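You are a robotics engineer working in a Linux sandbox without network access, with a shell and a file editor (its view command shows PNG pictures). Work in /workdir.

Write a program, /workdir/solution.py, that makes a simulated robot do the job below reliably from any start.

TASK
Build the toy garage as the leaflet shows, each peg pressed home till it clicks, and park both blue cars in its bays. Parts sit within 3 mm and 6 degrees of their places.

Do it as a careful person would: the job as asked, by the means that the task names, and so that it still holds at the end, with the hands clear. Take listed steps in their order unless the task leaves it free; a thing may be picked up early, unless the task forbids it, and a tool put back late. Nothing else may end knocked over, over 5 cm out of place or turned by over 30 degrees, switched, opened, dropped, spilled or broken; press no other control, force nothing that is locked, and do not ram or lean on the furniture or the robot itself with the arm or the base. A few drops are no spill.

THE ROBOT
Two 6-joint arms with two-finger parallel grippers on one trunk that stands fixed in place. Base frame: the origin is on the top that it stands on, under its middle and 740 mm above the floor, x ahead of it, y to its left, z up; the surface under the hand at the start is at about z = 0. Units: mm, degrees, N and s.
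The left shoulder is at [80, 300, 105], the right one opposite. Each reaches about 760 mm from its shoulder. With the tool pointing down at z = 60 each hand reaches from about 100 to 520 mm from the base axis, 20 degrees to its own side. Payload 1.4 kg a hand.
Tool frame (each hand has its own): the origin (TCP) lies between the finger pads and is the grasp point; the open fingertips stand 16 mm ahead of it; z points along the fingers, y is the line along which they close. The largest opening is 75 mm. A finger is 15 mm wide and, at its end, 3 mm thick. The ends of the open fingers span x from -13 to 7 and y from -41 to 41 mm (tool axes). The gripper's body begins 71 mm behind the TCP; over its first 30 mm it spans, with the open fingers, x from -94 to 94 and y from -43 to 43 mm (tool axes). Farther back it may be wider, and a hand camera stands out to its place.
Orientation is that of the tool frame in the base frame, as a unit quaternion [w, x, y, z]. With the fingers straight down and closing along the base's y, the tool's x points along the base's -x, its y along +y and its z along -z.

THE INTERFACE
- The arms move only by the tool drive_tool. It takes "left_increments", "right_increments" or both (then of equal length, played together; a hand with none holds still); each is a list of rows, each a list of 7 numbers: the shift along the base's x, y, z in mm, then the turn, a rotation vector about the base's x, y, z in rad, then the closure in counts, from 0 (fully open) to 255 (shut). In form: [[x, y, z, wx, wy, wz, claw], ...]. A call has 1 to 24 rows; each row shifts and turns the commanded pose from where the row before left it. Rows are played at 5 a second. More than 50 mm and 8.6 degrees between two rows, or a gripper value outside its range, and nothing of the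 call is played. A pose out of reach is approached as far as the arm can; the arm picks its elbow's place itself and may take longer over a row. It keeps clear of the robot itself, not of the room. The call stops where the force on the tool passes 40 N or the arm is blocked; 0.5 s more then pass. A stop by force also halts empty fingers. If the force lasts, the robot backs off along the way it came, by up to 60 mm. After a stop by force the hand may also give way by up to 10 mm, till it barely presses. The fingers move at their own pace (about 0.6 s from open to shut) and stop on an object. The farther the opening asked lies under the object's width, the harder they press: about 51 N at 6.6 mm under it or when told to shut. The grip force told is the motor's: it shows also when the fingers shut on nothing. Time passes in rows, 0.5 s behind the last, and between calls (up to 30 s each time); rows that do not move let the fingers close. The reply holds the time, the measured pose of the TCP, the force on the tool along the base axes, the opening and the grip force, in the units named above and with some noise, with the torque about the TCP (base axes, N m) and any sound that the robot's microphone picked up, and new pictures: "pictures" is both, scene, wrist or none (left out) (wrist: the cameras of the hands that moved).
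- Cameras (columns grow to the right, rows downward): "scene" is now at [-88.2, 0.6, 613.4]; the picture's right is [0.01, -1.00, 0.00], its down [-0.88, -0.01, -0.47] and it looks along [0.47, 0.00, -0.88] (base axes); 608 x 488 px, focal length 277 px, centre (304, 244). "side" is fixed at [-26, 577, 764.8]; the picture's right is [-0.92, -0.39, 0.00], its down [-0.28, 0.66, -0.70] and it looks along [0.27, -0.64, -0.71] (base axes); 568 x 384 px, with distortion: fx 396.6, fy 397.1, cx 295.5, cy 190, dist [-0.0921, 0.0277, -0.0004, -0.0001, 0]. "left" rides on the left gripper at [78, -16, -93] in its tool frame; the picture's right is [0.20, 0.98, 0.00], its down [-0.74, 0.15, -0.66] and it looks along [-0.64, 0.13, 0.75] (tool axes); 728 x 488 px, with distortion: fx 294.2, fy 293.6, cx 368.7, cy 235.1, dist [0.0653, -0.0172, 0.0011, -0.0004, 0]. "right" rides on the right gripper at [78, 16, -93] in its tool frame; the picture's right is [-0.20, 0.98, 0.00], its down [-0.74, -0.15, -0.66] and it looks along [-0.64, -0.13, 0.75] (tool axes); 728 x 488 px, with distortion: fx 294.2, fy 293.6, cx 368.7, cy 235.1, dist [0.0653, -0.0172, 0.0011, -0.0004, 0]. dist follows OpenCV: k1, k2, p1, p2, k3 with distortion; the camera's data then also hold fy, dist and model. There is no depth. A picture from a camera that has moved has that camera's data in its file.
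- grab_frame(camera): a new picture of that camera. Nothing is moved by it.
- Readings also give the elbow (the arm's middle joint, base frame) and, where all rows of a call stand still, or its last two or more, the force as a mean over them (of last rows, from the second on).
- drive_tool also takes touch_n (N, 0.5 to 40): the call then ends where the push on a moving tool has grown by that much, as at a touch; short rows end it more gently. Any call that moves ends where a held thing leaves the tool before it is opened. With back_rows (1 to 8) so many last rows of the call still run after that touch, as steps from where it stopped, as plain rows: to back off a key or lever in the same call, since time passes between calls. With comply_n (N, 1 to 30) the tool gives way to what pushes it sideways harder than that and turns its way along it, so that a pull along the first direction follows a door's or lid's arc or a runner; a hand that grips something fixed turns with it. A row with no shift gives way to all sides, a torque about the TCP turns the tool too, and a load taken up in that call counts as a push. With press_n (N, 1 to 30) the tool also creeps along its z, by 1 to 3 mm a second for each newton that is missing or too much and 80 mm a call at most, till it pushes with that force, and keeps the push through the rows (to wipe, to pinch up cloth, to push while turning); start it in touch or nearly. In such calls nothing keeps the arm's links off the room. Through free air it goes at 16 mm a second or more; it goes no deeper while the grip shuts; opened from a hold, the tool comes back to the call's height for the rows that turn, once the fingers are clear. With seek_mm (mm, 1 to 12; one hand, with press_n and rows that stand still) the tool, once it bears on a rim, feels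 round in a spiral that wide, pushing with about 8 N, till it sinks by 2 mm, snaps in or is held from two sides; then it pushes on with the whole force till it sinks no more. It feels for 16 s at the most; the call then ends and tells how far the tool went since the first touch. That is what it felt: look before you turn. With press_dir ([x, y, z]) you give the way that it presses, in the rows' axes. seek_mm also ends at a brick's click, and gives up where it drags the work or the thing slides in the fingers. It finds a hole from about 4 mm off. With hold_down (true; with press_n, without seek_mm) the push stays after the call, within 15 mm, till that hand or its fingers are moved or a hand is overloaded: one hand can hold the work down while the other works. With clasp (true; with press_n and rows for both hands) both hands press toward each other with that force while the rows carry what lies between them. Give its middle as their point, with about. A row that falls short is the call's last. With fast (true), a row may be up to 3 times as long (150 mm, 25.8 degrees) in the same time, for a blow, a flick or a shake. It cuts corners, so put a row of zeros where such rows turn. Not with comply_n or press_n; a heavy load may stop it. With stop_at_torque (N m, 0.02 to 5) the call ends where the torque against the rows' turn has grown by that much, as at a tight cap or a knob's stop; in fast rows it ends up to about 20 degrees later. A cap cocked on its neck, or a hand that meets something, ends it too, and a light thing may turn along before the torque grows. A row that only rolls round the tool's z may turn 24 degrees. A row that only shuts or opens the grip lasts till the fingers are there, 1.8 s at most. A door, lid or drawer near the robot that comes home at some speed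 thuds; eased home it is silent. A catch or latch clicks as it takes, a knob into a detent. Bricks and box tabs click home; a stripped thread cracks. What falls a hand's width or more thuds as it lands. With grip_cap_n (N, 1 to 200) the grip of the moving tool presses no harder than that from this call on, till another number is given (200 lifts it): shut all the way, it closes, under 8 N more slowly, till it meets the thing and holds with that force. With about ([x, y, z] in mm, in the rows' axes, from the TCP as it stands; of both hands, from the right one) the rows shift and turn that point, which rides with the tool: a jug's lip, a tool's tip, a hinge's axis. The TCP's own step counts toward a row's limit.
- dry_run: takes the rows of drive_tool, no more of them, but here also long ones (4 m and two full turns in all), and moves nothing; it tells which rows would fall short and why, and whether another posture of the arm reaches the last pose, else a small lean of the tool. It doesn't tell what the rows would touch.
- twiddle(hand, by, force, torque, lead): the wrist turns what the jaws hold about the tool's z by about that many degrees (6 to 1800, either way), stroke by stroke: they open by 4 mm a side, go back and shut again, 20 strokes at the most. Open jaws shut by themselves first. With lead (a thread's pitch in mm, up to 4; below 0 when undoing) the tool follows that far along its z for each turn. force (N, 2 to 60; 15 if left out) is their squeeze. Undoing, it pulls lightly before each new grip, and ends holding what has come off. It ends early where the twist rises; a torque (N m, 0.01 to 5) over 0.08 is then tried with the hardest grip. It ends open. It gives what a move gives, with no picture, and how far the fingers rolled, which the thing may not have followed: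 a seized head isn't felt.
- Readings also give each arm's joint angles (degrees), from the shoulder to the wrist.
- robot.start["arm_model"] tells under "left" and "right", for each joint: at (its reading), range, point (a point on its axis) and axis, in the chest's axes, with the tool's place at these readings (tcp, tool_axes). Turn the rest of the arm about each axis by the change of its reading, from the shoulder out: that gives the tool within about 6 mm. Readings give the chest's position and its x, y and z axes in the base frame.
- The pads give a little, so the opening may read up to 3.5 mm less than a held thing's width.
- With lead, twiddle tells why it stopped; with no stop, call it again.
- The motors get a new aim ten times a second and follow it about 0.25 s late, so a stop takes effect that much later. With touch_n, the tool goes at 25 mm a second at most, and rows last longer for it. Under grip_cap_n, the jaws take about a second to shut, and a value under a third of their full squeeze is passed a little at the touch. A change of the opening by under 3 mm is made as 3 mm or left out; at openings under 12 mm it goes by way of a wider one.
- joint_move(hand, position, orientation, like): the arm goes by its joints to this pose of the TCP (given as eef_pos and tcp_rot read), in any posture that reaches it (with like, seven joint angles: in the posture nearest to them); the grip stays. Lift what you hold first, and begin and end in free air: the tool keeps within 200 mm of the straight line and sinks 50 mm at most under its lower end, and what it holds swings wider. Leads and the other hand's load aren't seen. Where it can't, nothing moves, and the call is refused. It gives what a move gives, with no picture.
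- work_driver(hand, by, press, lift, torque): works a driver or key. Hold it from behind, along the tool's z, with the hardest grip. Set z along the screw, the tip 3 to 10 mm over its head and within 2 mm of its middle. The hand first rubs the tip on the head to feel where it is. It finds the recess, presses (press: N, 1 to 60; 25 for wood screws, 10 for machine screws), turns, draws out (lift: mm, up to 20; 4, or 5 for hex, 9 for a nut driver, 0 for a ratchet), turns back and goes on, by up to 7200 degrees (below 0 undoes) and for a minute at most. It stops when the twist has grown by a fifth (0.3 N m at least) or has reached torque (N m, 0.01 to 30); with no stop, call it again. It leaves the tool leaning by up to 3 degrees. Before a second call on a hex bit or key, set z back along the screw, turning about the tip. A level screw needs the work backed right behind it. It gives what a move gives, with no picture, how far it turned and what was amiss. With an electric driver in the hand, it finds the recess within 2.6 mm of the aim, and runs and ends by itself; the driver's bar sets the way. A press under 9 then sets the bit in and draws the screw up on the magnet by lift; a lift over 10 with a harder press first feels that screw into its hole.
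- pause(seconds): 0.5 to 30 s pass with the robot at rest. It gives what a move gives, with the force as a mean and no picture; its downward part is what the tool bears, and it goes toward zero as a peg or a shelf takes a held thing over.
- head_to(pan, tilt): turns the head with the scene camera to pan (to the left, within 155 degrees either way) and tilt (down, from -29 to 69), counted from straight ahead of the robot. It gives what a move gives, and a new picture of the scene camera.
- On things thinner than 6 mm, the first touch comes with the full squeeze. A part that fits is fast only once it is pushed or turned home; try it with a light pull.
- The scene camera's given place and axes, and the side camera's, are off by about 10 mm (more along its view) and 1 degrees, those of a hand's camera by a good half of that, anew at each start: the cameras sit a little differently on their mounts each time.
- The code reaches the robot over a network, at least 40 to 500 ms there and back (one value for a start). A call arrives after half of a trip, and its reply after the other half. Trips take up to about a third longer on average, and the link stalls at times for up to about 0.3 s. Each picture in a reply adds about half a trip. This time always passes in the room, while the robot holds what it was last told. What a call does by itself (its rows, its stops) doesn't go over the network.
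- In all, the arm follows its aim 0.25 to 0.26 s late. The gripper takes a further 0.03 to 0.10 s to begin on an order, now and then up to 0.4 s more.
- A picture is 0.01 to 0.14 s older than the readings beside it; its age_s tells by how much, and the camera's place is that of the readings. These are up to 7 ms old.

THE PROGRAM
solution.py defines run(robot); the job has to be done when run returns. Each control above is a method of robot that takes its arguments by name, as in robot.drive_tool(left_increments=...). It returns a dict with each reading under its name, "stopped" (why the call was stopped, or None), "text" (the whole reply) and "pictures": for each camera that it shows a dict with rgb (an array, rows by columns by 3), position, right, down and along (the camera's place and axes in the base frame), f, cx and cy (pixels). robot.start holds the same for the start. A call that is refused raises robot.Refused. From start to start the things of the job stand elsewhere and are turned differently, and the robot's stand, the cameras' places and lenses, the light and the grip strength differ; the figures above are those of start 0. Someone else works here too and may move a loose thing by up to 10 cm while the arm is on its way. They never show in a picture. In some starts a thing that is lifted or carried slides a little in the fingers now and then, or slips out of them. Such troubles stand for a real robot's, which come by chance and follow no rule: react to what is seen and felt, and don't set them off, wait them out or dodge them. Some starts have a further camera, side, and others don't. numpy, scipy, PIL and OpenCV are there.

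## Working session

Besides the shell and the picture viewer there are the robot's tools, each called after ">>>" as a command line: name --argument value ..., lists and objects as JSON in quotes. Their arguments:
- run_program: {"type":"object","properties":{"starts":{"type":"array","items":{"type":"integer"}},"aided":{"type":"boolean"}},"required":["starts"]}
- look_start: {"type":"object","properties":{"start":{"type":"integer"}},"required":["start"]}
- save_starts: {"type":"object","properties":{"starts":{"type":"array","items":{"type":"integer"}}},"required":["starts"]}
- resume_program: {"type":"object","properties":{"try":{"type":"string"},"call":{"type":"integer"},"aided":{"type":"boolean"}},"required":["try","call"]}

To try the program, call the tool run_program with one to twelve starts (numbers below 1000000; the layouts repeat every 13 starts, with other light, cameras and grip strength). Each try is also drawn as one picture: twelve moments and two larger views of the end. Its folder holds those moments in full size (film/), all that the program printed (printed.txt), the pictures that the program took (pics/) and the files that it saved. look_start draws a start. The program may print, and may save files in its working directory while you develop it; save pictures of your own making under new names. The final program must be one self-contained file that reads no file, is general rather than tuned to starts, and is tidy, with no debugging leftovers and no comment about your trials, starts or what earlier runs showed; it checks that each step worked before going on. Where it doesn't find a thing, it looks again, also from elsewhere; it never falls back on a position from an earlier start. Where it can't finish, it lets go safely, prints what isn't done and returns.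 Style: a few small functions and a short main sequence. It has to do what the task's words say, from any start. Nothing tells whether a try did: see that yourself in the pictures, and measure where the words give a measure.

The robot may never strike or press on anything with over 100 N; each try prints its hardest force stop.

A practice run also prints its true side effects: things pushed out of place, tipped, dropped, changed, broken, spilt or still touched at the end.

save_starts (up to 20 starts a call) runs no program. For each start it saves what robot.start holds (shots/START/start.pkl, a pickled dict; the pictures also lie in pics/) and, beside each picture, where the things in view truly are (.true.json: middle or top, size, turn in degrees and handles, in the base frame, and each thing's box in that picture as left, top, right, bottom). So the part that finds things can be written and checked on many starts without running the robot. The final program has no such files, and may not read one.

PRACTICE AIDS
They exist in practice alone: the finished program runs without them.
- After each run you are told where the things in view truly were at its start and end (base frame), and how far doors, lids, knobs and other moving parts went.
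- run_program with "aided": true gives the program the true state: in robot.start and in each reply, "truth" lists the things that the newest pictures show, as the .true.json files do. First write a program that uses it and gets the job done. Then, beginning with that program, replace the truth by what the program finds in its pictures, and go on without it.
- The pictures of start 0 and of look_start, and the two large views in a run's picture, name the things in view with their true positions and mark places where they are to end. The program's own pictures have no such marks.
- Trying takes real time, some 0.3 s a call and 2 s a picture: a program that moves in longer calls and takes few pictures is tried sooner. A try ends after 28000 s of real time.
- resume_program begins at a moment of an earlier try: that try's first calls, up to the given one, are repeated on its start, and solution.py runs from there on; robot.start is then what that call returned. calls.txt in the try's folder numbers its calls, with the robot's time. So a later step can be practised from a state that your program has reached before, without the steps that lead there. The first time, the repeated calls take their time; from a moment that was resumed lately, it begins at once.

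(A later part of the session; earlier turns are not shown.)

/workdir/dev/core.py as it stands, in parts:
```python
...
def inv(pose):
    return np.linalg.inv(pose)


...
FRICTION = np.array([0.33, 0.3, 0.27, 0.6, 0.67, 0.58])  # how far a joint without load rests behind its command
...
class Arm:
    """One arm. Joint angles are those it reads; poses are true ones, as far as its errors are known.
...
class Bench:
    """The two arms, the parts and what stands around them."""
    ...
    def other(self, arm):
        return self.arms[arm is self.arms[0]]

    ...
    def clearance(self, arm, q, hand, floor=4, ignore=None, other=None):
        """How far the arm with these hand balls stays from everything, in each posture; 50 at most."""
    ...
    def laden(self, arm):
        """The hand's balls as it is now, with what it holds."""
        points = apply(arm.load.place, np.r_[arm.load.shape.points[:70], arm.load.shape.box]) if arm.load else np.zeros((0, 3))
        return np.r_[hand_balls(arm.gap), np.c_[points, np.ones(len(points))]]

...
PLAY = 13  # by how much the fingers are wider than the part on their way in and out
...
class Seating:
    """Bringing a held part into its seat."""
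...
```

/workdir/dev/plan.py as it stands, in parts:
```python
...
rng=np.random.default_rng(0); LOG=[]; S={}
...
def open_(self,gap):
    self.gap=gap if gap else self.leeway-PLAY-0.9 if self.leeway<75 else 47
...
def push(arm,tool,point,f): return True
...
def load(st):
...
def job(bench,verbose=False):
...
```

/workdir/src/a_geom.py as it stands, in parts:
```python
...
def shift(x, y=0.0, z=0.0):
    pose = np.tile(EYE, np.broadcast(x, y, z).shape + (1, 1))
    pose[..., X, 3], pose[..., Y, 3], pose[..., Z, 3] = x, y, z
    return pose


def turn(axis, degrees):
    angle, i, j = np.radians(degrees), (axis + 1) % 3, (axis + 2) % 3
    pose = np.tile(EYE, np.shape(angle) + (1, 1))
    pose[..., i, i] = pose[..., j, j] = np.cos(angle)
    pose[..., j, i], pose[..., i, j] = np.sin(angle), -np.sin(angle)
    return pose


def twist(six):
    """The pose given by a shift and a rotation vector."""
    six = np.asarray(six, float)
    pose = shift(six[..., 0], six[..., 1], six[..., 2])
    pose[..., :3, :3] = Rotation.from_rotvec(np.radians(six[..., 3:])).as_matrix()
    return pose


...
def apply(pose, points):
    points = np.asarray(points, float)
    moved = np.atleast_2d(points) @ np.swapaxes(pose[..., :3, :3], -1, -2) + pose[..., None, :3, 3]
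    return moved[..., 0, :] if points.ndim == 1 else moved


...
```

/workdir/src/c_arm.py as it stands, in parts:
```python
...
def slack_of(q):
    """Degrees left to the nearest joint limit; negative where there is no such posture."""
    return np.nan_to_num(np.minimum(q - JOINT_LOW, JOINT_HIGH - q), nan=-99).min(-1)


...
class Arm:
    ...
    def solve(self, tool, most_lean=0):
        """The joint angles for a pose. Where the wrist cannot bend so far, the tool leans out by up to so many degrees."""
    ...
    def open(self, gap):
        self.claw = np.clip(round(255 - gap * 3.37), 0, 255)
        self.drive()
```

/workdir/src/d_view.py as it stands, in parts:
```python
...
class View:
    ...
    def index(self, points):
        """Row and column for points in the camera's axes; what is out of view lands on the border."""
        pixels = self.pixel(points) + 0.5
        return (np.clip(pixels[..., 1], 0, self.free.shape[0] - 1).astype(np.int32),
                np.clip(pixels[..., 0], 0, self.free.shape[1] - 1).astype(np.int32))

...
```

```bash
cd /workdir; cat src/i_skills.py
```

```text
# ---------------------------------------------------------------- handling parts

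HELD = np.array([3, 0.5, 3, 0.7, 4, 0.7])
STILL_HELD = np.array([0.7, 0.4, 0.7, 0.5, 1, 0.5])
SEEN_HELD = np.array([3, 2, 3, 1, 3, 1])
RESTING = np.array([1, 1, 1, 0.7, 0.7, 1.5])
SLIDING = np.array([1.5, 1.5, 0.01, 0.01, 0.01, 1])
PARKED_CAR = np.array([3, 3, 0.5, 0.3, 0.3, 4])
ASTRAY = np.array([3, 3, 3, 0.6, 0.6, 0.6])


class Gone(Trouble):
    """A part is not where it was."""

    def __init__(self, part):
        super().__init__(f'a {part.shape.name} is not where it was')
        self.part = part


def agreement(found):
    """Above zero if the outlines were mostly found."""
    return sum((share - 0.45) * count for part, (share, count) in found.items() if part.shape not in TRAYS)


def bearings(bench, view, marks, rough=False):
    """Corrects the reckoning of the arm that took the view, and the marks' places.

    Returns the share found of each mark's outline, and the number of samples looked for.
    """
    shown, found = [part for part in marks if view.shows(apply(part.pose, part.shape.points[:60])).mean() > 0.1], {}
    if shown:
        doubts = {part: FIXED if part.carrier else SLIDING if part.shape in (BASE, *TRAYS) else RESTING for part in shown}
        places, fits = [part.place for part in shown], []
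        for spread in ([0, 0, 0, 0, 0, 0], [4, 4, 4, 1, 1, 1], [9, 9, 9, 1.5, 1.5, 1.5])[rough:]:
            for part, place in zip(shown, places):
                part.place = place
            view.place()
            if any(spread):
                align(view, [part for part in shown if part.shape not in TRAYS] or shown, spread)
            found = adjust([view], doubts, bench.parts, (6, 4, 2.5, 2)[not rough:], slack=ASTRAY)
            fits.append((agreement(found), found, view.slack, [part.place for part in shown]))
            if min(share + (count < 30 or part.shape in TRAYS) for part, (share, count) in found.items()) > 0.6:
                break
        _, found, slack, fitted = max(fits, key=lambda fit: fit[0])
        view.place(slack)
        dbg_view(bench, view, found)  #dbg
        if agreement(found) > 0:
            view.arm.drift, places = view.tool @ inv(view.arm.pose) @ view.arm.drift, fitted
        for part, place in zip(shown, places):
            part.place = place
        view.place()
    return found


def check_load(bench, arm, views=(), doubts=STILL_HELD):
    """Finds how the part sits in the hand, from the views or else from a new one of the hand's own camera."""
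    load, views, spread = arm.load, views or [bench.look(arm)], HELD
    if any(view.arm is arm for view in views):
        slid = load.place @ arm.grasp
        load.place = twist(np.r_[slid[:3, 3], rotvec(slid)] * [1, 0, 1, 0, 1, 0]) @ inv(arm.grasp)
    else:
        doubts = spread = SEEN_HELD
    fit = arm.gap > 1.5 and track(views, load, doubts, spread, bench.parts)
    dbg_load(bench, arm, views, fit)  #dbg
    if fit < 0.4:
        raise Gone(load)


def opening(bench, arm, tool, gap):
    """How wide to open for a grasp: wider than needed, where there is room for it."""
    q, other = arm.solve(tool @ BACK_OFF, LEAN), bench.other(arm).lagging
    room = np.array([bench.clearance(arm, q, hand_balls(gap + 6 * k), 0, other=other).min() for k in range(6)])
    return min(75, gap + 6 * max(0, (np.minimum.accumulate(room) > min(room[0], 2.5) - 0.5).sum() - 3))


def sight(bench, arm, part, marks, rough):
    """Makes sure where the part lies from the hand that is to take it."""
    view = bench.look(arm)
    found = bearings(bench, view, marks, rough)
    if part.carrier:
        if agreement(found) < 0 and found[part][1] > 25:
            raise Trouble(f'the {arm.name} hand does not see what it is to take')
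    elif track([view], part, LOOSE / 2, LOOSE, bench.parts) < 0.5:
        raise Gone(part)
    for mark, (share, count) in found.items():
        if count > 80 and share < 0.2 and mark.shape in KIT and mark is not part and not bench.mishaps:
            raise Gone(mark.carrier or mark)


def take(bench, arm, part, number, marks):
    """Brings the open hand round the part, looking twice on the way, and shuts it."""
    grasps = GRASPS[part.shape]
    grasp, width, arm.leeway = grasps.poses[number], grasps.widths[number], grasps.gaps[number]
    arm.open(opening(bench, arm, part.pose @ grasp, arm.leeway))
    dbg('  open', arm.gap, arm.leeway)  #dbg
    bench.travel(arm, arm.solve(part.pose @ grasp @ BACK_OFF[3], LEAN), min(part.lowest, 4))
    for rough, ahead, allowed in ((True, BACK_OFF[1], 4), (False, EYE, 2.5)):
        sight(bench, arm, part, marks, rough)
        if not rough:
            arm.settle(part.pose @ grasp @ BACK_OFF[1], (0, 0, 10), [2.5, 2.5, 4, 4, 4, 4], tries=2)
        arm.line(part.pose @ grasp @ ahead)
        dbg('  line', six(inv(part.pose @ grasp @ ahead) @ arm.pose), arm.force)  #dbg
        if norm(arm.force) > TOUCH and norm((inv(part.pose @ grasp @ ahead) @ arm.pose)[:3, 3]) > allowed + 1.5:
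            arm.line(arm.pose @ BACK_OFF[2], must=False)
            raise Trouble(f'the {arm.name} hand has met something')
    arm.settle(part.pose @ grasp, (0, 0, 5), [1.5, 1.5, 1.5, 3, 3, 3])
    dbg('  at grasp', six(inv(part.pose @ grasp) @ arm.pose), arm.force)  #dbg
    arm.relax()
    place = inv(arm.pose) @ part.pose
    arm.open(0)
    dbg('  gap', arm.gap, width, arm.force)  #dbg
    if not max(1.5, 0.6 * width - 1) < arm.gap < width + 5:
        let_go(arm)
        raise Trouble(f'the {arm.name} hand has missed') if part.carrier else Gone(part)
    arm.load, arm.grasp, part.carrier, part.place = part, grasp, arm, place


def let_go(arm):
    """Opens the hand a little and draws it back."""
    arm.load = None
    arm.open(arm.leeway)
    arm.line(arm.pose @ BACK_OFF[3], must=False)


def fetch(bench, shape, seat):
    """Picks up whichever loose part of that kind suits the seat best, but first one that lies on the garage."""
    loose = [part for part in bench.parts if part.shape is shape and not part.carrier]
    if not loose:
        raise Trouble(f'no {shape.name} is to be seen')
    part, arm, number = choose_pick(bench, [part for part in loose if part.lowest > 10] or loose, bench.base.pose @ seat)
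    dbg('pick', part.shape.name, part.centre, arm.name, number, (part.pose @ GRASPS[part.shape].poses[number])[:3, 2])  #dbg
    bench.park(bench.other(arm))
    part.source = part.pose
    marks = [mark for mark in bench.parts if norm(mark.centre - part.centre) < max(130, mark.shape.radius + 30)]
    take(bench, arm, part, number, marks)
    arm.line(raised(arm.pose, 35), must=False)
    check_load(bench, arm, doubts=HELD / 2)
    return part


def hand_over(bench, part, number, posture):
    giver, taker = part.carrier, bench.other(part.carrier)
    dbg('hand over', number, posture)  #dbg
    bench.park(taker)
    bench.travel(giver, posture)
    check_load(bench, giver)
    take(bench, taker, part, number, [part])
    let_go(giver)
    bench.park(giver)
    check_load(bench, taker, doubts=HELD / 2)


def pass_on(bench, part, seat):
    """Passes the part from hand to hand till it is held so that it can be seated. Returns the seat, turned to suit."""
    for hand_overs in (3, 2, 1, 0):
        arm = part.carrier
        direct = seat_costs(bench, arm, part, bench.base.pose @ seat, inv(part.place)[None], np.array([arm.leeway]))[:, 0]
        dbg('  direct', arm.name, direct)  #dbg
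        if direct.min() < HAND_OVER_COST + 1 or not hand_overs:
            break
        costs = costs_to_go(bench, part, bench.base.pose @ seat, hand_overs - 1)[int(arm is bench.arms[0])]
        costs += GRASPS[part.shape].meeting(inv(part.place), arm.leeway) + bench.rng.random(len(costs)) * bench.mishaps
        cost, number, posture = choose_hand_over(bench, part, costs)
        dbg('  via', costs.min(), cost)  #dbg
        if cost >= direct.min():
            break
        hand_over(bench, part, number, posture)
    if not np.isfinite(direct.min()):
        set_aside(bench, part.carrier)
        raise Gone(part)
    return seat @ part.shape.turns[direct.argmin()]


def set_aside(bench, arm):
    """Lays what the hand holds back where it came from or on a free spot near it, if need be as it hangs."""
    part, count = arm.load, 2000
    hanging = shift(*-part.centre[:2], -part.lowest) @ part.pose
    kinds = bench.rng.integers(len(part.shape.rests) + 1, size=count)
    spots = bench.rng.uniform([130, bench.middle - 420, 4], [430, bench.middle + 420, 4], (count, 3))
    poses = shift(*spots.T) @ turn(Z, bench.rng.uniform(0, 360, count)) @ np.array([hanging, *part.shape.rests])[kinds]
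    poses[0], kinds[0] = raised(part.source, 2), 1
    costs = norm(poses[:, :3, 3] - part.source[:3, 3]) / 100 + 20 * (kinds == 0)
    for other in bench.parts:
        if other is not part:
            room = np.minimum(other.shape.solids.distance(apply(inv(other.pose) @ poses, part.shape.points[:90])).min(1),
                              part.shape.solids.distance(apply(inv(poses) @ other.pose, other.shape.points[:40])).min(1))
            costs += 10 * np.maximum((1.5 if other.shape in TRAYS else 12) - room, 0)
    tools = poses @ inv(part.place)
    costs += stop_costs(bench, arm, part, tools, np.full(count, arm.leeway), 2)[0]
    if not np.isfinite(costs.min()):
        raise Trouble(f'there is no room to lay the {part.shape.name} down')
    bench.park(bench.other(arm))
    bench.travel(arm, arm.solve(raised(tools[costs.argmin()], 35), LEAN))
    for height in range(20, -10, -4):
        if arm.force[Z] < 3:
            arm.line(raised(tools[costs.argmin()], height), must=False)
    arm.relax()
    part.attach(None)
    let_go(arm)


def push(arm, tool, point, forces):
    """Pushes ever harder, straight down, from that pose of the tool. Tells whether something has snapped home."""
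    q = arm.solve(tool)
    try:
        for force in forces:
            if 'snap' not in arm.heard:
                arm.drive([q + arm.sag + strain(arm.frames(q), apply(tool, point), -force * UPRIGHT)], 2)
                dbg('  press', force, apply(arm.pose, point) - apply(tool, point), arm.force)  #dbg
    except Trouble as stop:
        print(stop)
    arm.drive([q + arm.sag])
    return 'snap' in arm.heard


PEG_HEIGHT = {PUMP: 9, PILLAR: 10, DECK: 12, RAMP: 9, SIGN: 9, LAMP: 9, RAIL: 8, CAR: 0}
STAND_OFF = 3


class Seating:
    """Bringing a held part into its seat."""

    def __init__(self, bench, part, seat):
        self.bench, self.part, self.seat, self.arm = bench, part, seat, part.carrier
        self.socket, self.contact, self.lookers = shift(*part.shape.socket), PEG_HEIGHT[part.shape], [self.arm]
        self.marks = [p for p in bench.parts if bench.base in (p, p.carrier) and (p.place[Z, 3] > 80) == (seat[Z, 3] > 85)]

    @property
    def home(self):
        """The tool's pose when the part is seated."""
        return self.bench.base.pose @ self.seat @ inv(self.part.place)

    @property
    def point(self):
        """The socket, in the tool's frame."""
        return (self.part.place @ self.socket)[:3, 3]

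    @property
    def off(self):
        """How far the socket is from its place."""
        return apply(self.arm.pose, self.point) - apply(self.home, self.point)

    def look(self, rough=False):
        views = [self.bench.look(arm) for arm in self.lookers]
        views = [view for view in views if agreement(bearings(self.bench, view, self.marks, rough)) > 5]
        if not views:
            raise Gone(self.bench.base)
        check_load(self.bench, self.arm, views)
        dbg('  off', self.off, rotvec(self.arm.pose @ inv(self.home)))  #dbg

    def call_watcher(self):
        """Has the other hand look on from another side; for the deck, which hides its seat, that hand alone looks."""
        bench, watcher, socket = self.bench, self.bench.other(self.arm), apply(self.arm.pose, self.point)
        postures, costs = bench.outlooks(watcher, socket, 30, 70, self.arm.lagging)
        if len(postures):
            eyes = apply(watcher.frames(postures)[-1], watcher.camera[:3, 3])
            own = unit(apply(self.arm.pose, self.arm.camera[:3, 3]) - socket)
            costs += 3 * (unit(eyes - socket) @ own) ** 2 + abs(postures - watcher.lagging).sum(1) / 400
            costs -= 5 * np.array([bench.unhidden(self.part, eye) for eye in eyes])
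            costs -= bench.clearance(watcher, postures, bench.laden(watcher), -50, other=self.arm.lagging) / 8
            dbg('  watcher', len(postures), eyes[costs.argmin()] - socket, bench.unhidden(self.part, eyes[costs.argmin()]))  #dbg
            watcher.open(75)
            bench.travel(watcher, postures[costs.argmin()], 30)
            self.lookers = [watcher] if self.part.shape is DECK else [watcher, self.arm]

    def approach(self):
        """Comes to stand just over the seat; the ramp comes from the side, to keep off the deck."""
        aside = shift(*self.bench.base.pose[:3, X] * 16 * (self.part.shape is RAMP))
        self.bench.travel(self.arm, self.arm.solve(aside @ raised(self.home, self.contact + 28), LEAN))
        if self.part.shape is DECK or self.bench.mishaps:
            self.call_watcher()
        self.look(rough=True)
        self.arm.line(raised(self.home, self.contact + STAND_OFF + 1.5))

    def aim(self, offset):
        """Lines the socket up with that offset from its place, on the arc that the shoulder alone will take it."""
        arc = jacobian(self.arm.frames(self.arm.lagging), apply(self.arm.pose, self.point))[1]
        slant, lean = arc[:2] / arc[Z], min(2, 55 / self.part.shape.radius)
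        goal = shift(*offset + slant * STAND_OFF, self.contact + STAND_OFF) @ self.home
        self.arm.settle(goal, self.point, [0.45, 0.45, 1.5, 1.3 * lean, 1.3 * lean, 0.8 * lean], slant, 4)
        return arc[Z]

    def peck(self, offset):
        """Lowers the part onto its peg and, if it catches there, jiggles it. Tells whether it has slipped over it."""
        arm, shoulder = self.arm, np.eye(6)[1]
        sinking = self.aim(offset)
        dbg('  aimed', offset, self.off, rotvec(self.arm.pose @ inv(self.home)))  #dbg
        stroke = (self.contact - 6 - self.off[Z]) / sinking
        arm.drive([arm.q + arm.sag + shoulder * (arm.friction(arm.q) + stroke * share) for share in np.linspace(0, 1, 5)], 2)
        dbg('  pecked', self.off, arm.force)  #dbg
        if self.off[Z] > self.contact - 4:
            frames, socket, pressing = arm.frames(arm.q), apply(arm.pose, self.point), arm.aim
            circle = turn(Z, np.arange(0, 720, 45))[:, :3, X] * min(2.2, 1 + 0.3 * arm.force[Z])
            arm.drive([*[pressing + strain(frames, socket, force) for force in circle], pressing])
            dbg('  jiggled', self.off, arm.force)  #dbg
        if self.off[Z] > self.contact - 4:
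            self.look()
        return self.off[Z] < self.contact - 3

    def press(self):
        """Pushes the part down. Tells whether it is home: the deck, which has no catch, when it is low enough."""
        self.arm.line(self.home)
        dbg('  down', self.off, self.arm.force)  #dbg
        if self.part.shape is DECK:
            push(self.arm, self.home, self.point, (6, 12))
            self.look()
            return self.off[Z] < 2 and norm(rotvec(self.arm.pose @ inv(self.home))) < 3
        return push(self.arm, self.home, self.point, (10, 17, 22, 27, 31))

    def search(self, tries):
        """Tries where the peg most likely is, by what is seen and by where the part has landed so far."""
        eye = apply(self.lookers[-1].pose, self.lookers[-1].camera[:3, 3])
        pegs = self.bench.rng.normal(size=(1500, 4)) @ np.r_[0.6 * np.eye(3), [1.3 * unit(eye - self.part.centre)]]
        near, odds = abs(pegs[:, None, :2] - pegs[:200, :2]).max(2) < 0.9, np.ones(len(pegs))
        for k in range(tries):
            self.look()
            if self.peck(pegs[(odds @ near).argmax(), :2] * (k > 0)) and self.press():
                return True
            miss = self.off - pegs - self.contact * UPRIGHT
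            odds *= np.where(abs(miss[:, :2]).max(1) < 1, 0.25, 1) * (np.exp(-miss[:, Z] ** 2 / 2) + 0.1)
            self.arm.line(raised(self.arm.pose, self.contact + STAND_OFF + 2 - self.off[Z]))
        return False

    def press_home(self):
        self.approach()
        if self.lookers == [self.arm]:
            if self.search(3):
                return
            self.arm.line(raised(self.arm.pose, 6))
            self.call_watcher()
            self.look(rough=True)
        if not self.search(6):
            raise Trouble(f'the {self.part.shape.name} does not go home')

    def set_down(self):
        arm = self.arm
        self.approach()
        self.look()
        sinking = self.aim(np.zeros(2))
        arm.drive([arm.q + arm.sag + np.eye(6)[1] * (arm.friction(arm.q) - (self.off[Z] + 2) / sinking)], 3)
        dbg('  down', self.off, self.arm.force)  #dbg
        arm.relax()


def check_car(bench, view, car, seat):
    """Counts the car as parked if it is seen to stand well within its bay."""
    bearings(bench, view, [part for part in bench.parts if part.carrier is bench.base and part.shape is not CAR
                           and part.place[Z, 3] > 80], True)
    car.carrier, car.place = bench.base, seat
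    fit = track([view], car, PARKED_CAR, PARKED_CAR, bench.parts)
    off = inv(seat) @ car.place
    dbg('  parked', fit, six(off))  #dbg
    if fit < 0.5 or norm(off[:2, 3]) > 2.2 or norm(rotvec(off)) > 4.5:
        car.attach(None)
        raise Gone(car) if fit < 0.5 else Trouble('a car stands askew')
    car.place = seat


def mount(bench, shape, seat):
    """Brings one part of that kind into the seat."""
    part = next((arm.load for arm in bench.arms if arm.load), None) or fetch(bench, shape, seat)
    seat = pass_on(bench, part, seat)
    arm, seating = part.carrier, Seating(bench, part, seat)
    dbg('seat', arm.name, seating.home[:3, 2], six(inv(part.place)))  #dbg
    arm.heard = ''
    try:
        seating.set_down() if shape is CAR else seating.press_home()
    except Trouble:
        if 'snap' not in arm.heard:
            raise
    if shape is CAR:
        part.attach(None)
        let_go(arm)
        check_car(bench, bench.look(arm), part, seat)
    else:
        part.carrier, part.place = bench.base, seat
        let_go(arm)


def refind_base(bench):
    """Looks for the base again, with all that is built on it."""
    base, views = bench.base, []
    top = max([90] + [part.centre[Z] + part.shape.size[Z] / 2 for part in bench.parts if part.carrier is base])
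    for target in apply(base.pose, [(90, 0, 14), (0, 50, 14), (0, -50, 14), (-60, 0, 14)]):
        views += look_anywhere(bench, target, views, top)
    found = candidates(views, BASE, base.centre - 220, base.centre + 220, 0)
    if not found or found[0][0] < 0.4:
        raise Trouble('the base is not to be seen')
    place = raised(found[0][1].place, -found[0][1].place[Z, 3])
    base.place = max(place, place @ turn(Z, 180), key=lambda pose: pose[:3, X] @ base.place[:3, X])
    adjust(views, {base: FLAT}, bench.parts)


def get_clear(bench, arm):
    """Draws a hand back that is close to something."""
    if bench.clearance(arm, arm.lagging[None], bench.laden(arm), other=bench.other(arm).lagging)[0] < 12:
        arm.line(raised(arm.pose, 25) if arm.load else arm.pose @ BACK_OFF[2], must=False)


def recover(bench, trouble):
    """Gets the hands free and the picture of the table right again."""
    gone = getattr(trouble, 'part', None)
    for arm in bench.arms:
        if arm.load:
            arm.drive(still=3)
            if arm.gap < 1.5:
                gone, arm.load = arm.load, None
                gone.attach(None)
        if not arm.load and arm.claw == 255:
            arm.open(arm.leeway)
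    for arm in sorted(bench.arms, key=lambda arm: bool(arm.load)):
        get_clear(bench, arm)
        if arm.load and arm.load is gone:
            set_aside(bench, arm)
    if gone is bench.base:
        refind_base(bench)
    elif gone in bench.parts:
        bench.parts.remove(gone)
    if missing(bench):
        search(bench, [], (gone or bench.base).centre * [1, 1, 0])
    for arm in bench.arms:
        if bench.other(arm).load:
            bench.park(arm)
```

```bash
cd /workdir; cat src/j_main.py; cat dev/plan.py dev/drv.py dev/full.py dev/brief.sh build.py
```

```text
# ---------------------------------------------------------------- the job

def on_deck(x, y):
    return shift(x - 61, y, 90)


# The leaflet's steps: a kind of part and its seats on the base.
STEPS = [(PUMP, [shift(x, 0, 14) for x in (-85, -37)]),
         (PILLAR, [shift(x, y, 14) for x in (-122, 0) for y in (-68, 68)]),
         (DECK, [shift(-61, 0, 84)]),
         (RAMP, [shift(76.1, 0, 14)]),
         (SIGN, [on_deck(-62, 0)]),
         (LAMP, [on_deck(-62, y) for y in (-41, 41)]),
         (CAR, [on_deck(0, y) for y in (-34, 34)]),
         (RAIL, [on_deck(0, y) for y in (-73, 73)])]


def jobs(bench):
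    """The seats that are still empty, in the leaflet's order; within a step, the far ones first."""
    built = np.array([part.place[:3, 3] for part in bench.parts if part.carrier is bench.base] + [np.zeros(3)])
    return [(shape, seat) for shape, seats in STEPS for seat in sorted(seats, key=lambda s: -(bench.base.pose @ s)[X, 3])
            if norm(built - seat[:3, 3]).min() > 1]


def check_cars(bench):
    """Looks once more at the cars, which nothing holds in their bays."""
    for car in [part for part in bench.parts if part.shape is CAR]:
        for view in look_anywhere(bench, car.centre, []):
            check_car(bench, view, car, car.place)


def build(bench):
    """Mounts one part after the other, recovering from mishaps."""
    trouble, checked = None, False
    while not checked:
        left = len(jobs(bench))
        try:
            if trouble:
                recover(bench, trouble)
            if left:
                dbg_mark(bench, jobs(bench)[0][0].name)  #dbg
                mount(bench, *jobs(bench)[0])
            else:
                check_cars(bench)
                checked = True
            trouble, bench.mishaps = None, 0
        except Trouble as mishap:
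            print(mishap)
            trouble, bench.mishaps, bench.patience = mishap, bench.mishaps + 1, bench.patience - 1
            if bench.mishaps > 8 or not bench.patience:
                raise


def withdraw(bench):
    """Lays down what is still held and takes both hands away from the garage."""
    for arm in sorted(bench.arms, key=lambda arm: -abs(arm.lagging - arm.parked).max()):
        for _ in range(3):
            try:
                get_clear(bench, arm)
                if arm.load:
                    set_aside(bench, arm)
                bench.park(arm)
                break
            except Trouble as mishap:
                print(mishap)


def run(robot):
    bench = Bench(robot)
    try:
        survey(bench)
        build(bench)
        print('The garage is built and both cars are parked.')
    except Trouble as trouble:
        print(f'Giving up: {trouble}. Not in place:', ', '.join(shape.name for shape, _ in jobs(bench)) if bench.base else 'all')
    if bench.base:
        withdraw(bench)
# planner test without robot: perfect tracking, noisy grasps
from drv import *
import os
def cache():
    f='/workdir/tmp/pairs.pkl'; old=pickle.load(open(f,'rb')) if os.path.exists(f) else {}; new={}
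    for s,g in GRASPS.items():
        key=(s.name,g.poses.round(3).tobytes(),g.gaps.tobytes())
        if key in old: g.known_pairs=old[key]
        new[key]=g.pairs()
    if set(new)!=set(old): pickle.dump(new,open(f,'wb'))
cache()
rng=np.random.default_rng(0); LOG=[]; S={}
core.BACKLASH[:]=0
def drive(self,aims=(),still=1,**o):
    aims=np.reshape(aims,(-1,6)); S['rows']+=len(aims)+still
    if len(aims): self.q=self.lagging=self.aim=aims[-1]
def follow(self,postures,pace):
    way=self.spaced([self.lagging,*postures],pace); b=S['bench']
    self.drive(way[1:])
def settle(self,tool,*a,**k):
    q=self.solve(tool)
    if slack_of(q)>-3: self.drive([q])
def open_(self,gap):
    self.gap=gap if gap else self.leeway-PLAY-0.9 if self.leeway<75 else 47
Arm.drive,Arm.follow,Arm.settle,Arm.open,Arm.relax=drive,follow,settle,open_,lambda s:None
def bearings(bench,arm,marks=(),rough=False,target=None,grip=None):
    if arm.load and grip is not None: arm.load.place=twist(rng.normal(size=6)*[1,0,1,0,1.2,0])@inv(arm.grasp)
    return {p:(1,100) for p in marks}
core.bearings=bearings
def push(arm,tool,point,f): return True
core.push=push
Seating.peck=lambda s,o:(s.aim(o),True)[1]
core.dbg=lambda *a:LOG.append(a)
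def load(st):
    f=f'/workdir/tmp/b{st}.pkl'; T=truth_of(st)
    if os.path.exists(f): bench=undump(f)
    else:
        bench=undump('/workdir/tmp/b1.pkl'); bench.parts=[p for p in bench.parts if p.shape in TRAYS]
    for shape in missing(bench):
        for t in T:
            if KINDS.get(t['name']) is shape and not any(p.shape is shape and norm(p.centre-t['centre'])<25 for p in bench.parts):
                p=truth_part(t); p.place=raised(p.place,-2)
                if t['tilt']>5: p.place=min((truth_part(t,sg).place for sg in (1,-1)),key=lambda M:abs(apply(M,shape.corners)[:,2].min()-3))
                bench.parts.append(p)
                if shape is BASE: bench.base=p
    for p in bench.parts: p.source=p.centre
    bench.mishaps=0; bench.middle=bench.base.centre[1]; bench.fence(max(440,*[p.centre[0]+20 for p in bench.parts]))
    for a in bench.arms: a.q=a.lagging=a.aim=a.parked; a.sag=np.zeros(6); a.friction=np.zeros(6); a.load=None; a.gap=75; a.force=np.zeros(3)
    return bench
def job(bench,verbose=False):
    S['bench']=bench; S['rows']=0; out=[]
    for shape,seat in list(jobs(bench)):
        LOG.clear(); err=''
        for bench.mishaps in range(3):
            try: mount(bench,shape,seat); break
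            except Trouble as e:
                err+=' !'+str(e)
                if verbose: print(traceback.format_exc()[-700:]); [print(*l) for l in LOG]
        else:
            for a in bench.arms: a.load=None; a.q=a.lagging=a.aim=a.parked
            p=next(p for p in bench.parts if p.shape is shape and p.carrier is not bench.base); p.carrier,p.place=bench.base,seat; err+=' FAILED'
        d=[l for l in LOG if l[0]=='  direct']; h=sum(l[0]=='hand over' for l in LOG)
        out.append(f"{shape.name[:3]}{'H'*h}:{d[-1][2].min() if d else -1:.0f}{d[-1][1][0] if d else ''}{err}")
    return ' '.join(out)
if __name__=='__main__':
    for a in sys.argv[1:]:
        st,_,yaw=a.partition(':'); bench=load(int(st.rstrip('v'))); t=time.time()
        rng=np.random.default_rng(int(os.environ.get('SEED',0))); bench.rng=np.random.default_rng(int(os.environ.get('SEED',0)))
        if yaw: bench.base.place=bench.base.place@turn(Z,float(yaw))
        print(a,'base',bench.base.centre[:2].round(),rotvec(bench.base.pose)[2].round(),job(bench,'v' in st),round(time.time()-t),flush=True)
# development driver: logs, overlays, checkpoints
from dv import *
import traceback, copyreg, io
SHAPES={s.name:s for s in KINDS.values()}; SHAPES.update({f'tray{k}':s for k,s in enumerate(TRAYS)})
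class P(pickle.Pickler):
    def persistent_id(s,o):
        if isinstance(o,Shape): return next(k for k,v in SHAPES.items() if v is o)
        if isinstance(o,(Spy,Replay,Fake)): return 'robot'
        if isinstance(o,np.ndarray) and o.dtype==np.uint8 and o.ndim==3: return 'rgb'
def dump(o,f): P(open(f,'wb')).dump(o)
def undump(f,robot=None):
    class U(pickle.Unpickler):
        def persistent_load(s,k): return robot if k=='robot' else None if k=='rgb' else SHAPES[k]
    return U(open(f,'rb')).load()
PLAIN=None
def hooks(robot):
    def drive(arm,rows,opt,r):
        odd={k:v for k,v in r.items() if k not in robot.start and 'joints allow' not in k and 'mean force' not in k and k not in('truth',)}
        odd={k:v for k,v in odd.items() if not k.startswith('stop')}
        if odd or r['stopped']: print(f'    [{robot.n}] {arm.name} {str(r["stopped"] or "").replace("; the commanded pose is now the measured one","")} {odd}',flush=True)
    def view(bench,v,found):
        s=' '.join(f'{p.shape.name}:{a:.2f}/{n}' for p,(a,n) in found.items())
        print(f'    [{v.n}] look {v.arm.name} {np.array(v.slack)} {s}',flush=True)
        cv2.imwrite(f'v{v.n:04d}.jpg',draw(v,list(found)+[a.load for a in bench.arms if a.load])[:,:,::-1],[1,92])
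    def load(bench,arm,views,fit):
        extra=''
        if robot.truth:
            tb=[t for t in robot.truth if t['name']=='garage base']; c=[t for t in robot.truth if KINDS.get(t['name']) is arm.load.shape]
            if tb and c:
                mine=arm.load.pose; t=min(c,key=lambda t:norm(apply(mine,arm.load.shape.centre)-t['centre']))
                extra=f" truth-mine {apply(inv(truth_part(tb[0]).pose),t['centre'])-apply(inv(bench.base.pose)@mine,arm.load.shape.centre)} tilt {t['tilt']}/{np.degrees(np.arccos(mine[2,2])):.0f}"
        print(f'    [{robot.n}] load {arm.name} {fit:.2f} slid {six(arm.load.place@arm.grasp)}{extra}',flush=True)
        for v in views: cv2.imwrite(f'h{v.n:04d}.jpg',draw(v,[arm.load])[:,:,::-1],[1,92])
    core.dbg_load=load
    init=View.__init__
    def init2(s,*a,**k): init(s,*a,**k); s.n=robot.n
    View.__init__=init2
    def mark(bench,name):
        dump(bench,f'cp{robot.n:04d}.pkl'); print(f'== checkpoint {robot.n} {name} cpu {time.process_time():.0f} clock {robot.last.get("clock")}',flush=True)
    def state(bench,arm): dump((bench,arm.name,None,None),f's{robot.n:04d}.pkl')
    core.dbg_drive,core.dbg_view,core.dbg_mark,core.dbg_state=drive,view,mark,state
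def wrap(robot,body,n0=0):
    sys.stdout=open('out.txt','w'); robot=Spy(robot,False); robot.n=n0; hooks(robot)
    try: body(robot)
    except Exception: print(traceback.format_exc())
    print('cpu',time.process_time(),robot.n)
    pickle.dump(robot.log,open('log.pkl','wb')); sys.stdout.flush()
def rest_of_job(bench):
    bench.patience=40; build(bench); withdraw(bench)
import re
def pic_of(d,n,cam):
    "the picture of call n"
    fs=sorted((f for f in glob.glob(f'{d}/pics/*.png') if not os.path.basename(f).startswith('000_')),key=lambda f:int(os.path.basename(f).split('_')[0])); log=pickle.load(open(f'{d}/log.pkl','rb'))
    k=sum(1 for name,a,r in log[1:n] if a.get('pictures') or name in('grab_frame','head_to')); assert fs[k].endswith(cam+'.png'),fs[k]
    return np.ascontiguousarray(cv2.imread(fs[k])[:,:,::-1])
def load_log(d):
    "the Spy log with the pictures put back"
    log=pickle.load(open(f'{d}/log.pkl','rb')); fs=sorted((f for f in glob.glob(f'{d}/pics/*.png') if not os.path.basename(f).startswith('000_')),key=lambda f:int(os.path.basename(f).split('_')[0])); k=0
    for i,(n,a,r) in enumerate(log):
        if i and r.get('pictures'):
            (cam,p),=r['pictures'].items(); f=fs[k]; k+=1; assert f.endswith(cam+'.png'),(f,cam); r['pictures']=Lazy(cam,p,f)
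    return log
class Lazy:
    def __init__(s,cam,base,f): s.cam,s.base,s.f=cam,base,f
    def get(s,k): return s[k] if k==s.cam else None
    def __getitem__(s,k): return dict(s.base,rgb=np.ascontiguousarray(cv2.imread(s.f)[:,:,::-1]))
def crop(v,parts,focus,k=4,half=(75,75),raw=False):
    u=v.pixel(apply(v.sees(focus),focus.shape.centre)); x0=int(np.clip(u[0]-half[0],0,728-2*half[0])); y0=int(np.clip(u[1]-half[1],0,488-2*half[1]))
    im=draw(v,[] if raw else parts,k,not raw); return im[y0*k:(y0+2*half[1])*k,x0*k:(x0+2*half[0])*k]
def replay(d,cp,body,onview,n0=None):
    "re-runs body(bench) from a checkpoint on the logged replies"
    log=load_log(d); n=int(cp); r=Replay(log); r.k=n-(n0 or 0); bench=undump(f'{d}/cp{n:04d}.pkl',r)
    core.dbg=lambda *a:None; core.dbg_view=lambda b,a,v,f:onview(r.k+(n0 or 0),b,a,v,f)
    try: body(bench)
    except (AssertionError,IndexError,Trouble) as e: print('replay ended',repr(e))
    return bench
def next_job(bench):
    n=sum(p.carrier is bench.base for p in bench.parts); return list(jobs(bench))[n]
def state_at(d,n,n0=0):
    "bench, arm, marks, rough as they were at the look of call n; bearings() can be run on them"
    bench,name,rough,marks=undump(f'{d}/s{n:04d}.pkl',Fake(None)); arm=bench.arms[name=='right']
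    arm.picture['rgb']=pic_of(d,n-n0,name); bench.look=lambda a:bench.view(a,a.picture)
    return bench,arm,marks,rough
def joint_steps(d):
    "(call, arm, aims through the call, q before, q after, reply) for each drive"
    log=pickle.load(open(f'{d}/log.pkl','rb')); b=Bench(Fake(log[0][2])); T={a:chain(a.foot,a.q)[-1] for a in b.arms}; out=[]
    for n,(name,k,r) in enumerate(log):
        for a in b.arms:
            if name=='drive_tool' and a.name+'_increments' in k:
                aims=[unchain(a.foot,T[a])]; q0=a.q
                for row in k[a.name+'_increments']:
                    M=T[a].copy(); M[:3,3]+=row[:3]; M[:3,:3]=Rotation.from_rotvec(row[3:6]).as_matrix()@M[:3,:3]; T[a]=M; aims.append(unchain(a.foot,M))
                a.take(dict(r,pictures={})); out.append((n,a.name,np.array(aims),q0,a.q,r))
                if r['stopped']: T[a]=chain(a.foot,a.q)[-1]
    return out
import sys; sys.path.insert(0,'/workdir/dev')
from drv import *
def run(robot): wrap(robot,core.run)
#!/bin/bash
# brief.sh RUN [from-pattern]
f=/workdir/runs/$1/out.txt
sed -n "/${2:-.}/,\$p" $f | grep -v "track\|look \|truth-mine\|  press\|  off\|aimed\|pecked\|jiggled\|  down\|at grasp\|  gap\|snap\|  via\|  tray" | cut -c1-${3:-170}
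import glob,sys,re
src=''.join(open(f).read() for f in sorted(glob.glob('/workdir/src/?_*.py')))
open('/workdir/dev/core.py','w').write(src)
if len(sys.argv)>1:
    out=''.join(l for l in src.splitlines(True) if not l.rstrip().endswith('#dbg'))
    open('/workdir/solution.py' if sys.argv[1]=='x' else sys.argv[1],'w').write(out.rstrip()+'\n')
```

```bash
cd /workdir; cat dev/dv.py; cat tmp/ed.py; cat dev/moved.py; ls runs | tail -20
```

```text
import os; os.environ['OMP_NUM_THREADS']='1'; os.environ['OPENBLAS_NUM_THREADS']='1'
import pickle, time, json, sys
from core import *
import core
cv2.setNumThreads(1)
np.set_printoptions(precision=2, suppress=True, linewidth=190)
def save(f,im): cv2.imwrite(f if '/' in f else '/workdir/tmp/'+f,np.ascontiguousarray(im[:,:,::-1]))
def grid(ims,c):
    H=max(i.shape[0] for i in ims);W=max(i.shape[1] for i in ims)
    ims=[cv2.copyMakeBorder(i,0,H-i.shape[0]+2,0,W-i.shape[1]+2,0) for i in ims]
    while len(ims)%c: ims.append(ims[0]*0)
    return np.vstack([np.hstack(ims[k:k+c]) for k in range(0,len(ims),c)])
def draw(v,parts,k=1,mask=True):
    im=v.rgb.copy()
    if mask: m=v.free<110; im[m]=im[m]//2+np.array([40,0,40],np.uint8)
    im=cv2.resize(im,None,fx=k,fy=k,interpolation=cv2.INTER_CUBIC)
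    for p in parts:
        pts,al,col,out=visible_edges(v,p,parts)
        for u,o in zip(v.pixel(pts),out): cv2.circle(im,tuple(np.round((u+.5)*k-.5).astype(int)),int(k>1.5),(0,255,255) if o==1 else (255,0,255) if o>.2 else (255,255,0),-1)
    return im
class Fake:
    def __init__(s,r): s.start=r
KINDS={'garage base':BASE,'parking deck':DECK,'mini coupe':CAR,'fuel pump':PUMP,'pillar':PILLAR,'garage ramp':RAMP,'lamp post':LAMP,'parking sign':SIGN,'railing':RAIL}
def truth_part(t,sg=1):
    S=KINDS[t['name']]; return Part(S,shift(*t['centre'])@turn(Z,t['yaw'])@turn(X,sg*t['tilt'])@shift(*-S.centre))
def six(M): return np.r_[M[:3,3],rotvec(M)]
class Spy:
    """Wraps the robot; logs each call."""
    def __init__(s,robot,keep=True):
        s.r=robot; s.start=robot.start; s.Refused=robot.Refused; s.log=[('start',{},robot.start)]; s.keep=keep; s.n=0; s.truth=robot.start.get('truth'); s.last=robot.start
    def __getattr__(s,name):
        f=getattr(s.r,name)
        def g(**k):
            r=f(**k); s.n+=1
            if name=='dry_run': s.log.append((name,{},dict(text=r['text'],pictures={}))); return r
            s.last=r
            if r.get('truth'): s.truth=r['truth']
            s.log.append((name,k,r if s.keep else dict(r,pictures={c:dict(p,rgb=None) for c,p in r['pictures'].items()}))); return r
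        return g
class Replay:
    def __init__(s,log): s.log=log; s.k=0; s.start=log[0][2]
    def __getattr__(s,name):
        def g(**k):
            s.k+=1; assert s.log[s.k][0]==name,(s.k,name,s.log[s.k][0]); return s.log[s.k][2]
        return g
import glob
def truth_of(s): return json.load(open(glob.glob(f'/workdir/shots/{s%13}/pics/*scene*true.json')[0]))['things']
def rebuild(log):
    bench=Bench(Fake(log[0][2])); views=[]
    for name,k,r in log[1:]:
        if name=='drive_tool':
            for a in bench.arms:
                if a.name+'_increments' in k: a.take(r)
        if k.get('pictures'):
            a=bench.arms['right_increments' in k]; views.append(bench.view(a,a.picture))
        if name=='grab_frame':
            a=bench.arms[k['camera']=='right']; views.append(bench.view(a,r['pictures'][a.name]))
    return bench,views
def compare(parts,T,show=True):
    "rigidly aligned (planar) errors against truth"
    pr=[]
    for p in parts:
        c=[t for t in T if KINDS[t['name']] is p.shape]; t=min(c,key=lambda t:norm(p.centre-t['centre'])); pr.append((p,t))
    A=np.array([p.centre for p,t in pr]); B=np.array([t['centre'] for p,t in pr]); ok=norm(A-B)<35
    a,b=A[ok,:2]-A[ok,:2].mean(0),B[ok,:2]-B[ok,:2].mean(0); ang=np.degrees(np.arctan2((a[:,0]*b[:,1]-a[:,1]*b[:,0]).sum(),(a*b).sum()))
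    M=shift(*B[ok,:2].mean(0))@turn(Z,ang)@shift(*-A[ok,:2].mean(0))
    out=[]
    for p,t in pr:
        e=apply(M,p.centre)-t['centre']; d=min(distance_between(p.shape,M@p.pose,truth_part(t,sg).pose[None])[0] for sg in (1,-1))
        out.append((p,e,d))
        if show: print('  ',p.shape.name,np.round(e,1),round(d,1),np.round(getattr(p,'quality',0),2))
    return out,M
def sub(f,a,b):
    f='/workdir/src/'+f; s=open(f).read(); assert s.count(a)==1,(f,a,s.count(a))
    open(f,'w').write(s.replace(a,b))
def cut(f,a,b,new):
    f='/workdir/src/'+f; s=open(f).read(); assert s.count(a)==1,(f,a,s.count(a)); i=s.index(a); j=s.index(b,i+1) if b else len(s)
    open(f,'w').write(s[:i]+new+s[j:])
from drv import *
d=sys.argv[1]
log=pickle.load(open(f'{d}/log.pkl','rb'))
last={}
for n,(name,k,r) in enumerate(log):
    for t in r.get('truth') or []:
        key=t.get('id') or t['name']
        c=[p for p in last.get(key,[]) if norm(np.array(p['centre'])-t['centre'])<2 and abs(p['tilt']-t['tilt'])<4]
        if not c:
            if n and (len(sys.argv)<3 or sys.argv[2] in t['name']): print(n,round(r['clock']),t['name'],t['centre'],t['yaw'],t['tilt'])
            last.setdefault(key,[]).append(t)
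012_start0
013_start0
014_start0
014_start13
015_start13
016_start0
017_start0
018_start0
018_start2
018_start9
019_start0
020_start9
021_start9
022_start1
022_start10
022_start11
022_start13
022_start2
022_start6
022_start8
```

```bash
cd /workdir; python - <<'E'
s=open('dev/plan.py').read()
a=s.index('def open_'); b=s.index('def push(')
s=s[:a]+'''def open_(self,gap):
    self.gap=gap if gap else self.leeway-PLAY-0.9 if self.leeway<75 else 47
Arm.drive,Arm.follow,Arm.settle,Arm.open,Arm.relax=drive,follow,settle,open_,lambda s:None
Arm.friction=lambda s,q:np.zeros(np.shape(q))
Bench.look=lambda s,arm:arm
core.bearings=lambda bench,view,marks,rough=False:{p:(1,100) for p in marks}
core.track=lambda *a:1
core.check_car=lambda bench,view,car,seat:(setattr(car,'carrier',bench.base),setattr(car,'place',seat))
def check_load(bench,arm,views=(),doubts=None):
    if doubts is not None: arm.load.place=twist(rng.normal(size=6)*[1,0,1,0,1.2,0])@inv(arm.grasp)
core.check_load=check_load
'''+s[b:]
s=s.replace("for p in bench.parts: p.source=p.centre","for p in bench.parts: p.source=p.pose")
s=s.replace("a.friction=np.zeros(6);","a.__dict__.pop('friction',0); a.rubbing=FRICTION;")
s=s.replace("{d[-1][1][0] if d else ''}{err}","{d[-1][1][0] if d else ''}{''.join(f'(w{l[1]} {l[3]:.1f})' for l in LOG if l[0]=='  watcher')}{err}")
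open('dev/plan.py','w').write(s)
E
sed -i 's/\\|  tray"/\\|  tray\\| load \\|  line\\|  open"/' dev/brief.sh; cat dev/brief.sh
python build.py; cd dev; (timeout 560 python plan.py 0 1 2 3 4 5 6 > ../tmp/a.txt 2>&1 &  timeout 560 python plan.py 7 8 9 10 11 12 > ../tmp/b.txt 2>&1; wait); cat ../tmp/a.txt ../tmp/b.txt
```

```text
#!/bin/bash
# brief.sh RUN [from-pattern]
f=/workdir/runs/$1/out.txt
sed -n "/${2:-.}/,\$p" $f | grep -v "track\|look \|truth-mine\|  press\|  off\|aimed\|pecked\|jiggled\|  down\|at grasp\|  gap\|snap\|  via\|  tray\| load \|  line\|  open" | cut -c1-${3:-170}
0 base [257.  -7.] 45.0 pum:1r pumH:2l pil:1r pil:0r pil:1r pil:1r dec:0l(w4 0.9) ram:1l sig:1r lam:1r lam:1r car:2r car:2r rai:1r raiH:1l 17
1 base [328. 211.] -162.0 pumH:1l pumHH:1l pil:5l pil:3l pilHH:1l pilHH:0l dec:0l(w26 0.9) ram:1l sig:9l lam:3l lam:2l car:2l carHH:2l raiH:2l raiH:1l 30
2 base [391. 197.] -98.0 pumH:1l pumH:1l pil:2l pil:2l pil:2l pilHH:1l dec:0l(w22 0.9) ramHH:2l sig:6l lam:2l lam:2l car:2l car:3l raiH:5l raiH:1l 25
3 base [321. 208.] -16.0 pumH:0l pumHHH:1l pil:1l pilHH:1l pilHH:0l pil:6r dec:10l(w31 0.8) ramHH:1l sigHH:1l lam:2l lam:2l car:2l car:2l raiH:1l raiH:1l 32
4 base [305. 200.] -89.0 pumH:1l pumHH:1l pil:2l pil:1l pil:4l pilHH:0l dec:0l(w29 0.9) ramHH:1l sigHH:1l lam:2l lam:4l car:2l car:2l raiH:2l raiH:1l 27
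5 base [308. 198.] -177.0 pumH:1l pumH:2l pil:3l pil:3l pil:5r pilH:3l decH:1r ram:1l sig:6l lam:2l lam:1l carHH:2l carHHH:3l rai:2l rai:1l 22
6 base [290. 268.] -95.0 pum:1l pumH:2l pil:1l pil:1l pil:2l pilHH:0l dec:0l(w5 0.9) ramHH:1l sig:0l lam:1l lam:0l car:3l car:2l raiH:1l raiH:1l 25
7 base [246. 129.] -178.0 pumH:1l pumH:1l pil:4r pil:3l pil:2r pilH:3l dec:0l(w31 0.9) ram:1l sigHH:2l lam:2l lam:3l car:2r carHH:3l rai:1l raiH:1l 23
8 base [287. 233.] 161.0 pumH:1l pumH:2l pil:2l pilHH:1l pil:2l pilHH:0l dec:0l(w32 0.9) ramHH:4l sig:5l lam:1l lam:2l carHH:2l carH:4l raiH:1l raiH:1l 29
9 base [220. -87.] -166.0 pum:1r pumH:2l pil:1r pil:2r pil:0r pil:1r dec:1l(w1 0.9) ram:2l sig:2r lam:1r lam:2r carHH:2r carH:7l raiHH:1r raiH:2l 22
10 base [333. 193.] 86.0 pumH:1l pumH:2l pil:2l pil:5r pil:2l pil:2r dec:0l(w19 0.8) ram:1l sig:4r lam:2l lam:3r car:3l car:2l raiH:2l raiH:1l 24
11 base [ 271. -195.] 82.0 pumHH:0r pumHH:0r pil:1r pil:1r pil:3r pilHH:1r decHH:1r(w11 0.9) ramH:0r sig:0r lam:0r lam:1r car:2r car:2r raiHH:2r raiHH:1r 30
12 base [ 306. -194.] -149.0 pumHH:1r pumHH:1r pil:2r pil:1r pil:1r pil:1r dec:0r(w49 0.9) ram:2r sig:2r lam:2r lam:2r car:2r carHH:2r rai:1r raiHH:1r 22
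```

```bash
cd /workdir/dev; cat > ../tmp/k.py <<'E'
import sys; sys.path.insert(0,'/workdir/dev')
from plan import *
import plan
orig=Seating.call_watcher
def cw(s):
    b=s.bench; arm=b.other(s.arm); target=apply(s.arm.pose,s.point); N=6000
    azimuth, slant, roll, distance = b.rng.uniform([0, 0, 0, 190], [360, 70, 360, 400], (N, 4)).T
    cameras = shift(*target) @ turn(Z, azimuth) @ turn(Y, 180 + slant) @ turn(Z, roll) @ shift(0, 0, -distance)
    q = arm.solve(cameras @ turn(X, -20) @ inv(arm.camera)); k=np.flatnonzero(slack_of(q)>6)
    c=b.clearance(arm,q[k],b.laden(arm),30,other=s.arm.lagging)
    print('   target',target,'holder',s.arm.name,s.arm.lagging,'reach',len(k),'clear',[(c>t).sum() for t in (15,25,35)], 'dist',np.percentile(distance[k][c>35],[0,50,100]) if (c>35).any() else '', 'gap',arm.gap)
    orig(s)
Seating.call_watcher=cw
core.STEPS[3:]=[]
for st in (0,5,6,9,11):
    bench=load(st); plan.rng=np.random.default_rng(0); bench.rng=np.random.default_rng(0)
    print(st,job(bench))
E
python ../tmp/k.py
```

```text
   target [213.65 -49.69 124.  ] holder left [-51.84  20.57  77.95  83.43 -13.44 -91.76] reach 171 clear [np.int64(67), np.int64(42), np.int64(14)] dist [220.01 254.52 308.01] gap 31
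0 pum:1r pumH:2l pil:1r pil:0r pil:1r pil:1r dec:0l(w2 0.9)
   target [369.21 201.73 124.  ] holder right [ 76.01  42.81  64.51  20.19 -66.9   37.68] reach 254 clear [np.int64(23), np.int64(5), np.int64(0)] dist  gap 23
5 pumH:1l pumH:2l pil:3l pil:3l pil:5r pilH:3l decH:1r
   target [295.22 328.96 124.  ] holder left [ -5.91  -9.31 107.15  79.19   0.84  88.43] reach 146 clear [np.int64(86), np.int64(68), np.int64(59)] dist [261.3  347.85 397.06] gap 31
6 pum:1l pumH:2l pil:1l pil:1l pil:2l pilHH:0l dec:0l(w12 0.9)
   target [279.47 -73.83 124.05] holder left [-69.61  31.55  61.92  83.95  13.26  98.56] reach 260 clear [np.int64(12), np.int64(3), np.int64(1)] dist [327.3 327.3 327.3] gap 31
9 pum:1r pumH:2l pil:1r pil:2r pil:0r pil:1r dec:1l
   target [ 264.09 -253.98  123.99] holder right [ 34.51  -4.44 106.56  84.45 -13.04 -50.67] reach 250 clear [np.int64(98), np.int64(74), np.int64(55)] dist [267.23 357.22 398.55] gap 23
11 pumHH:0r pumHH:0r pil:1r pil:1r pil:3r pilHH:1r decHH:1r(w12 0.9)
```

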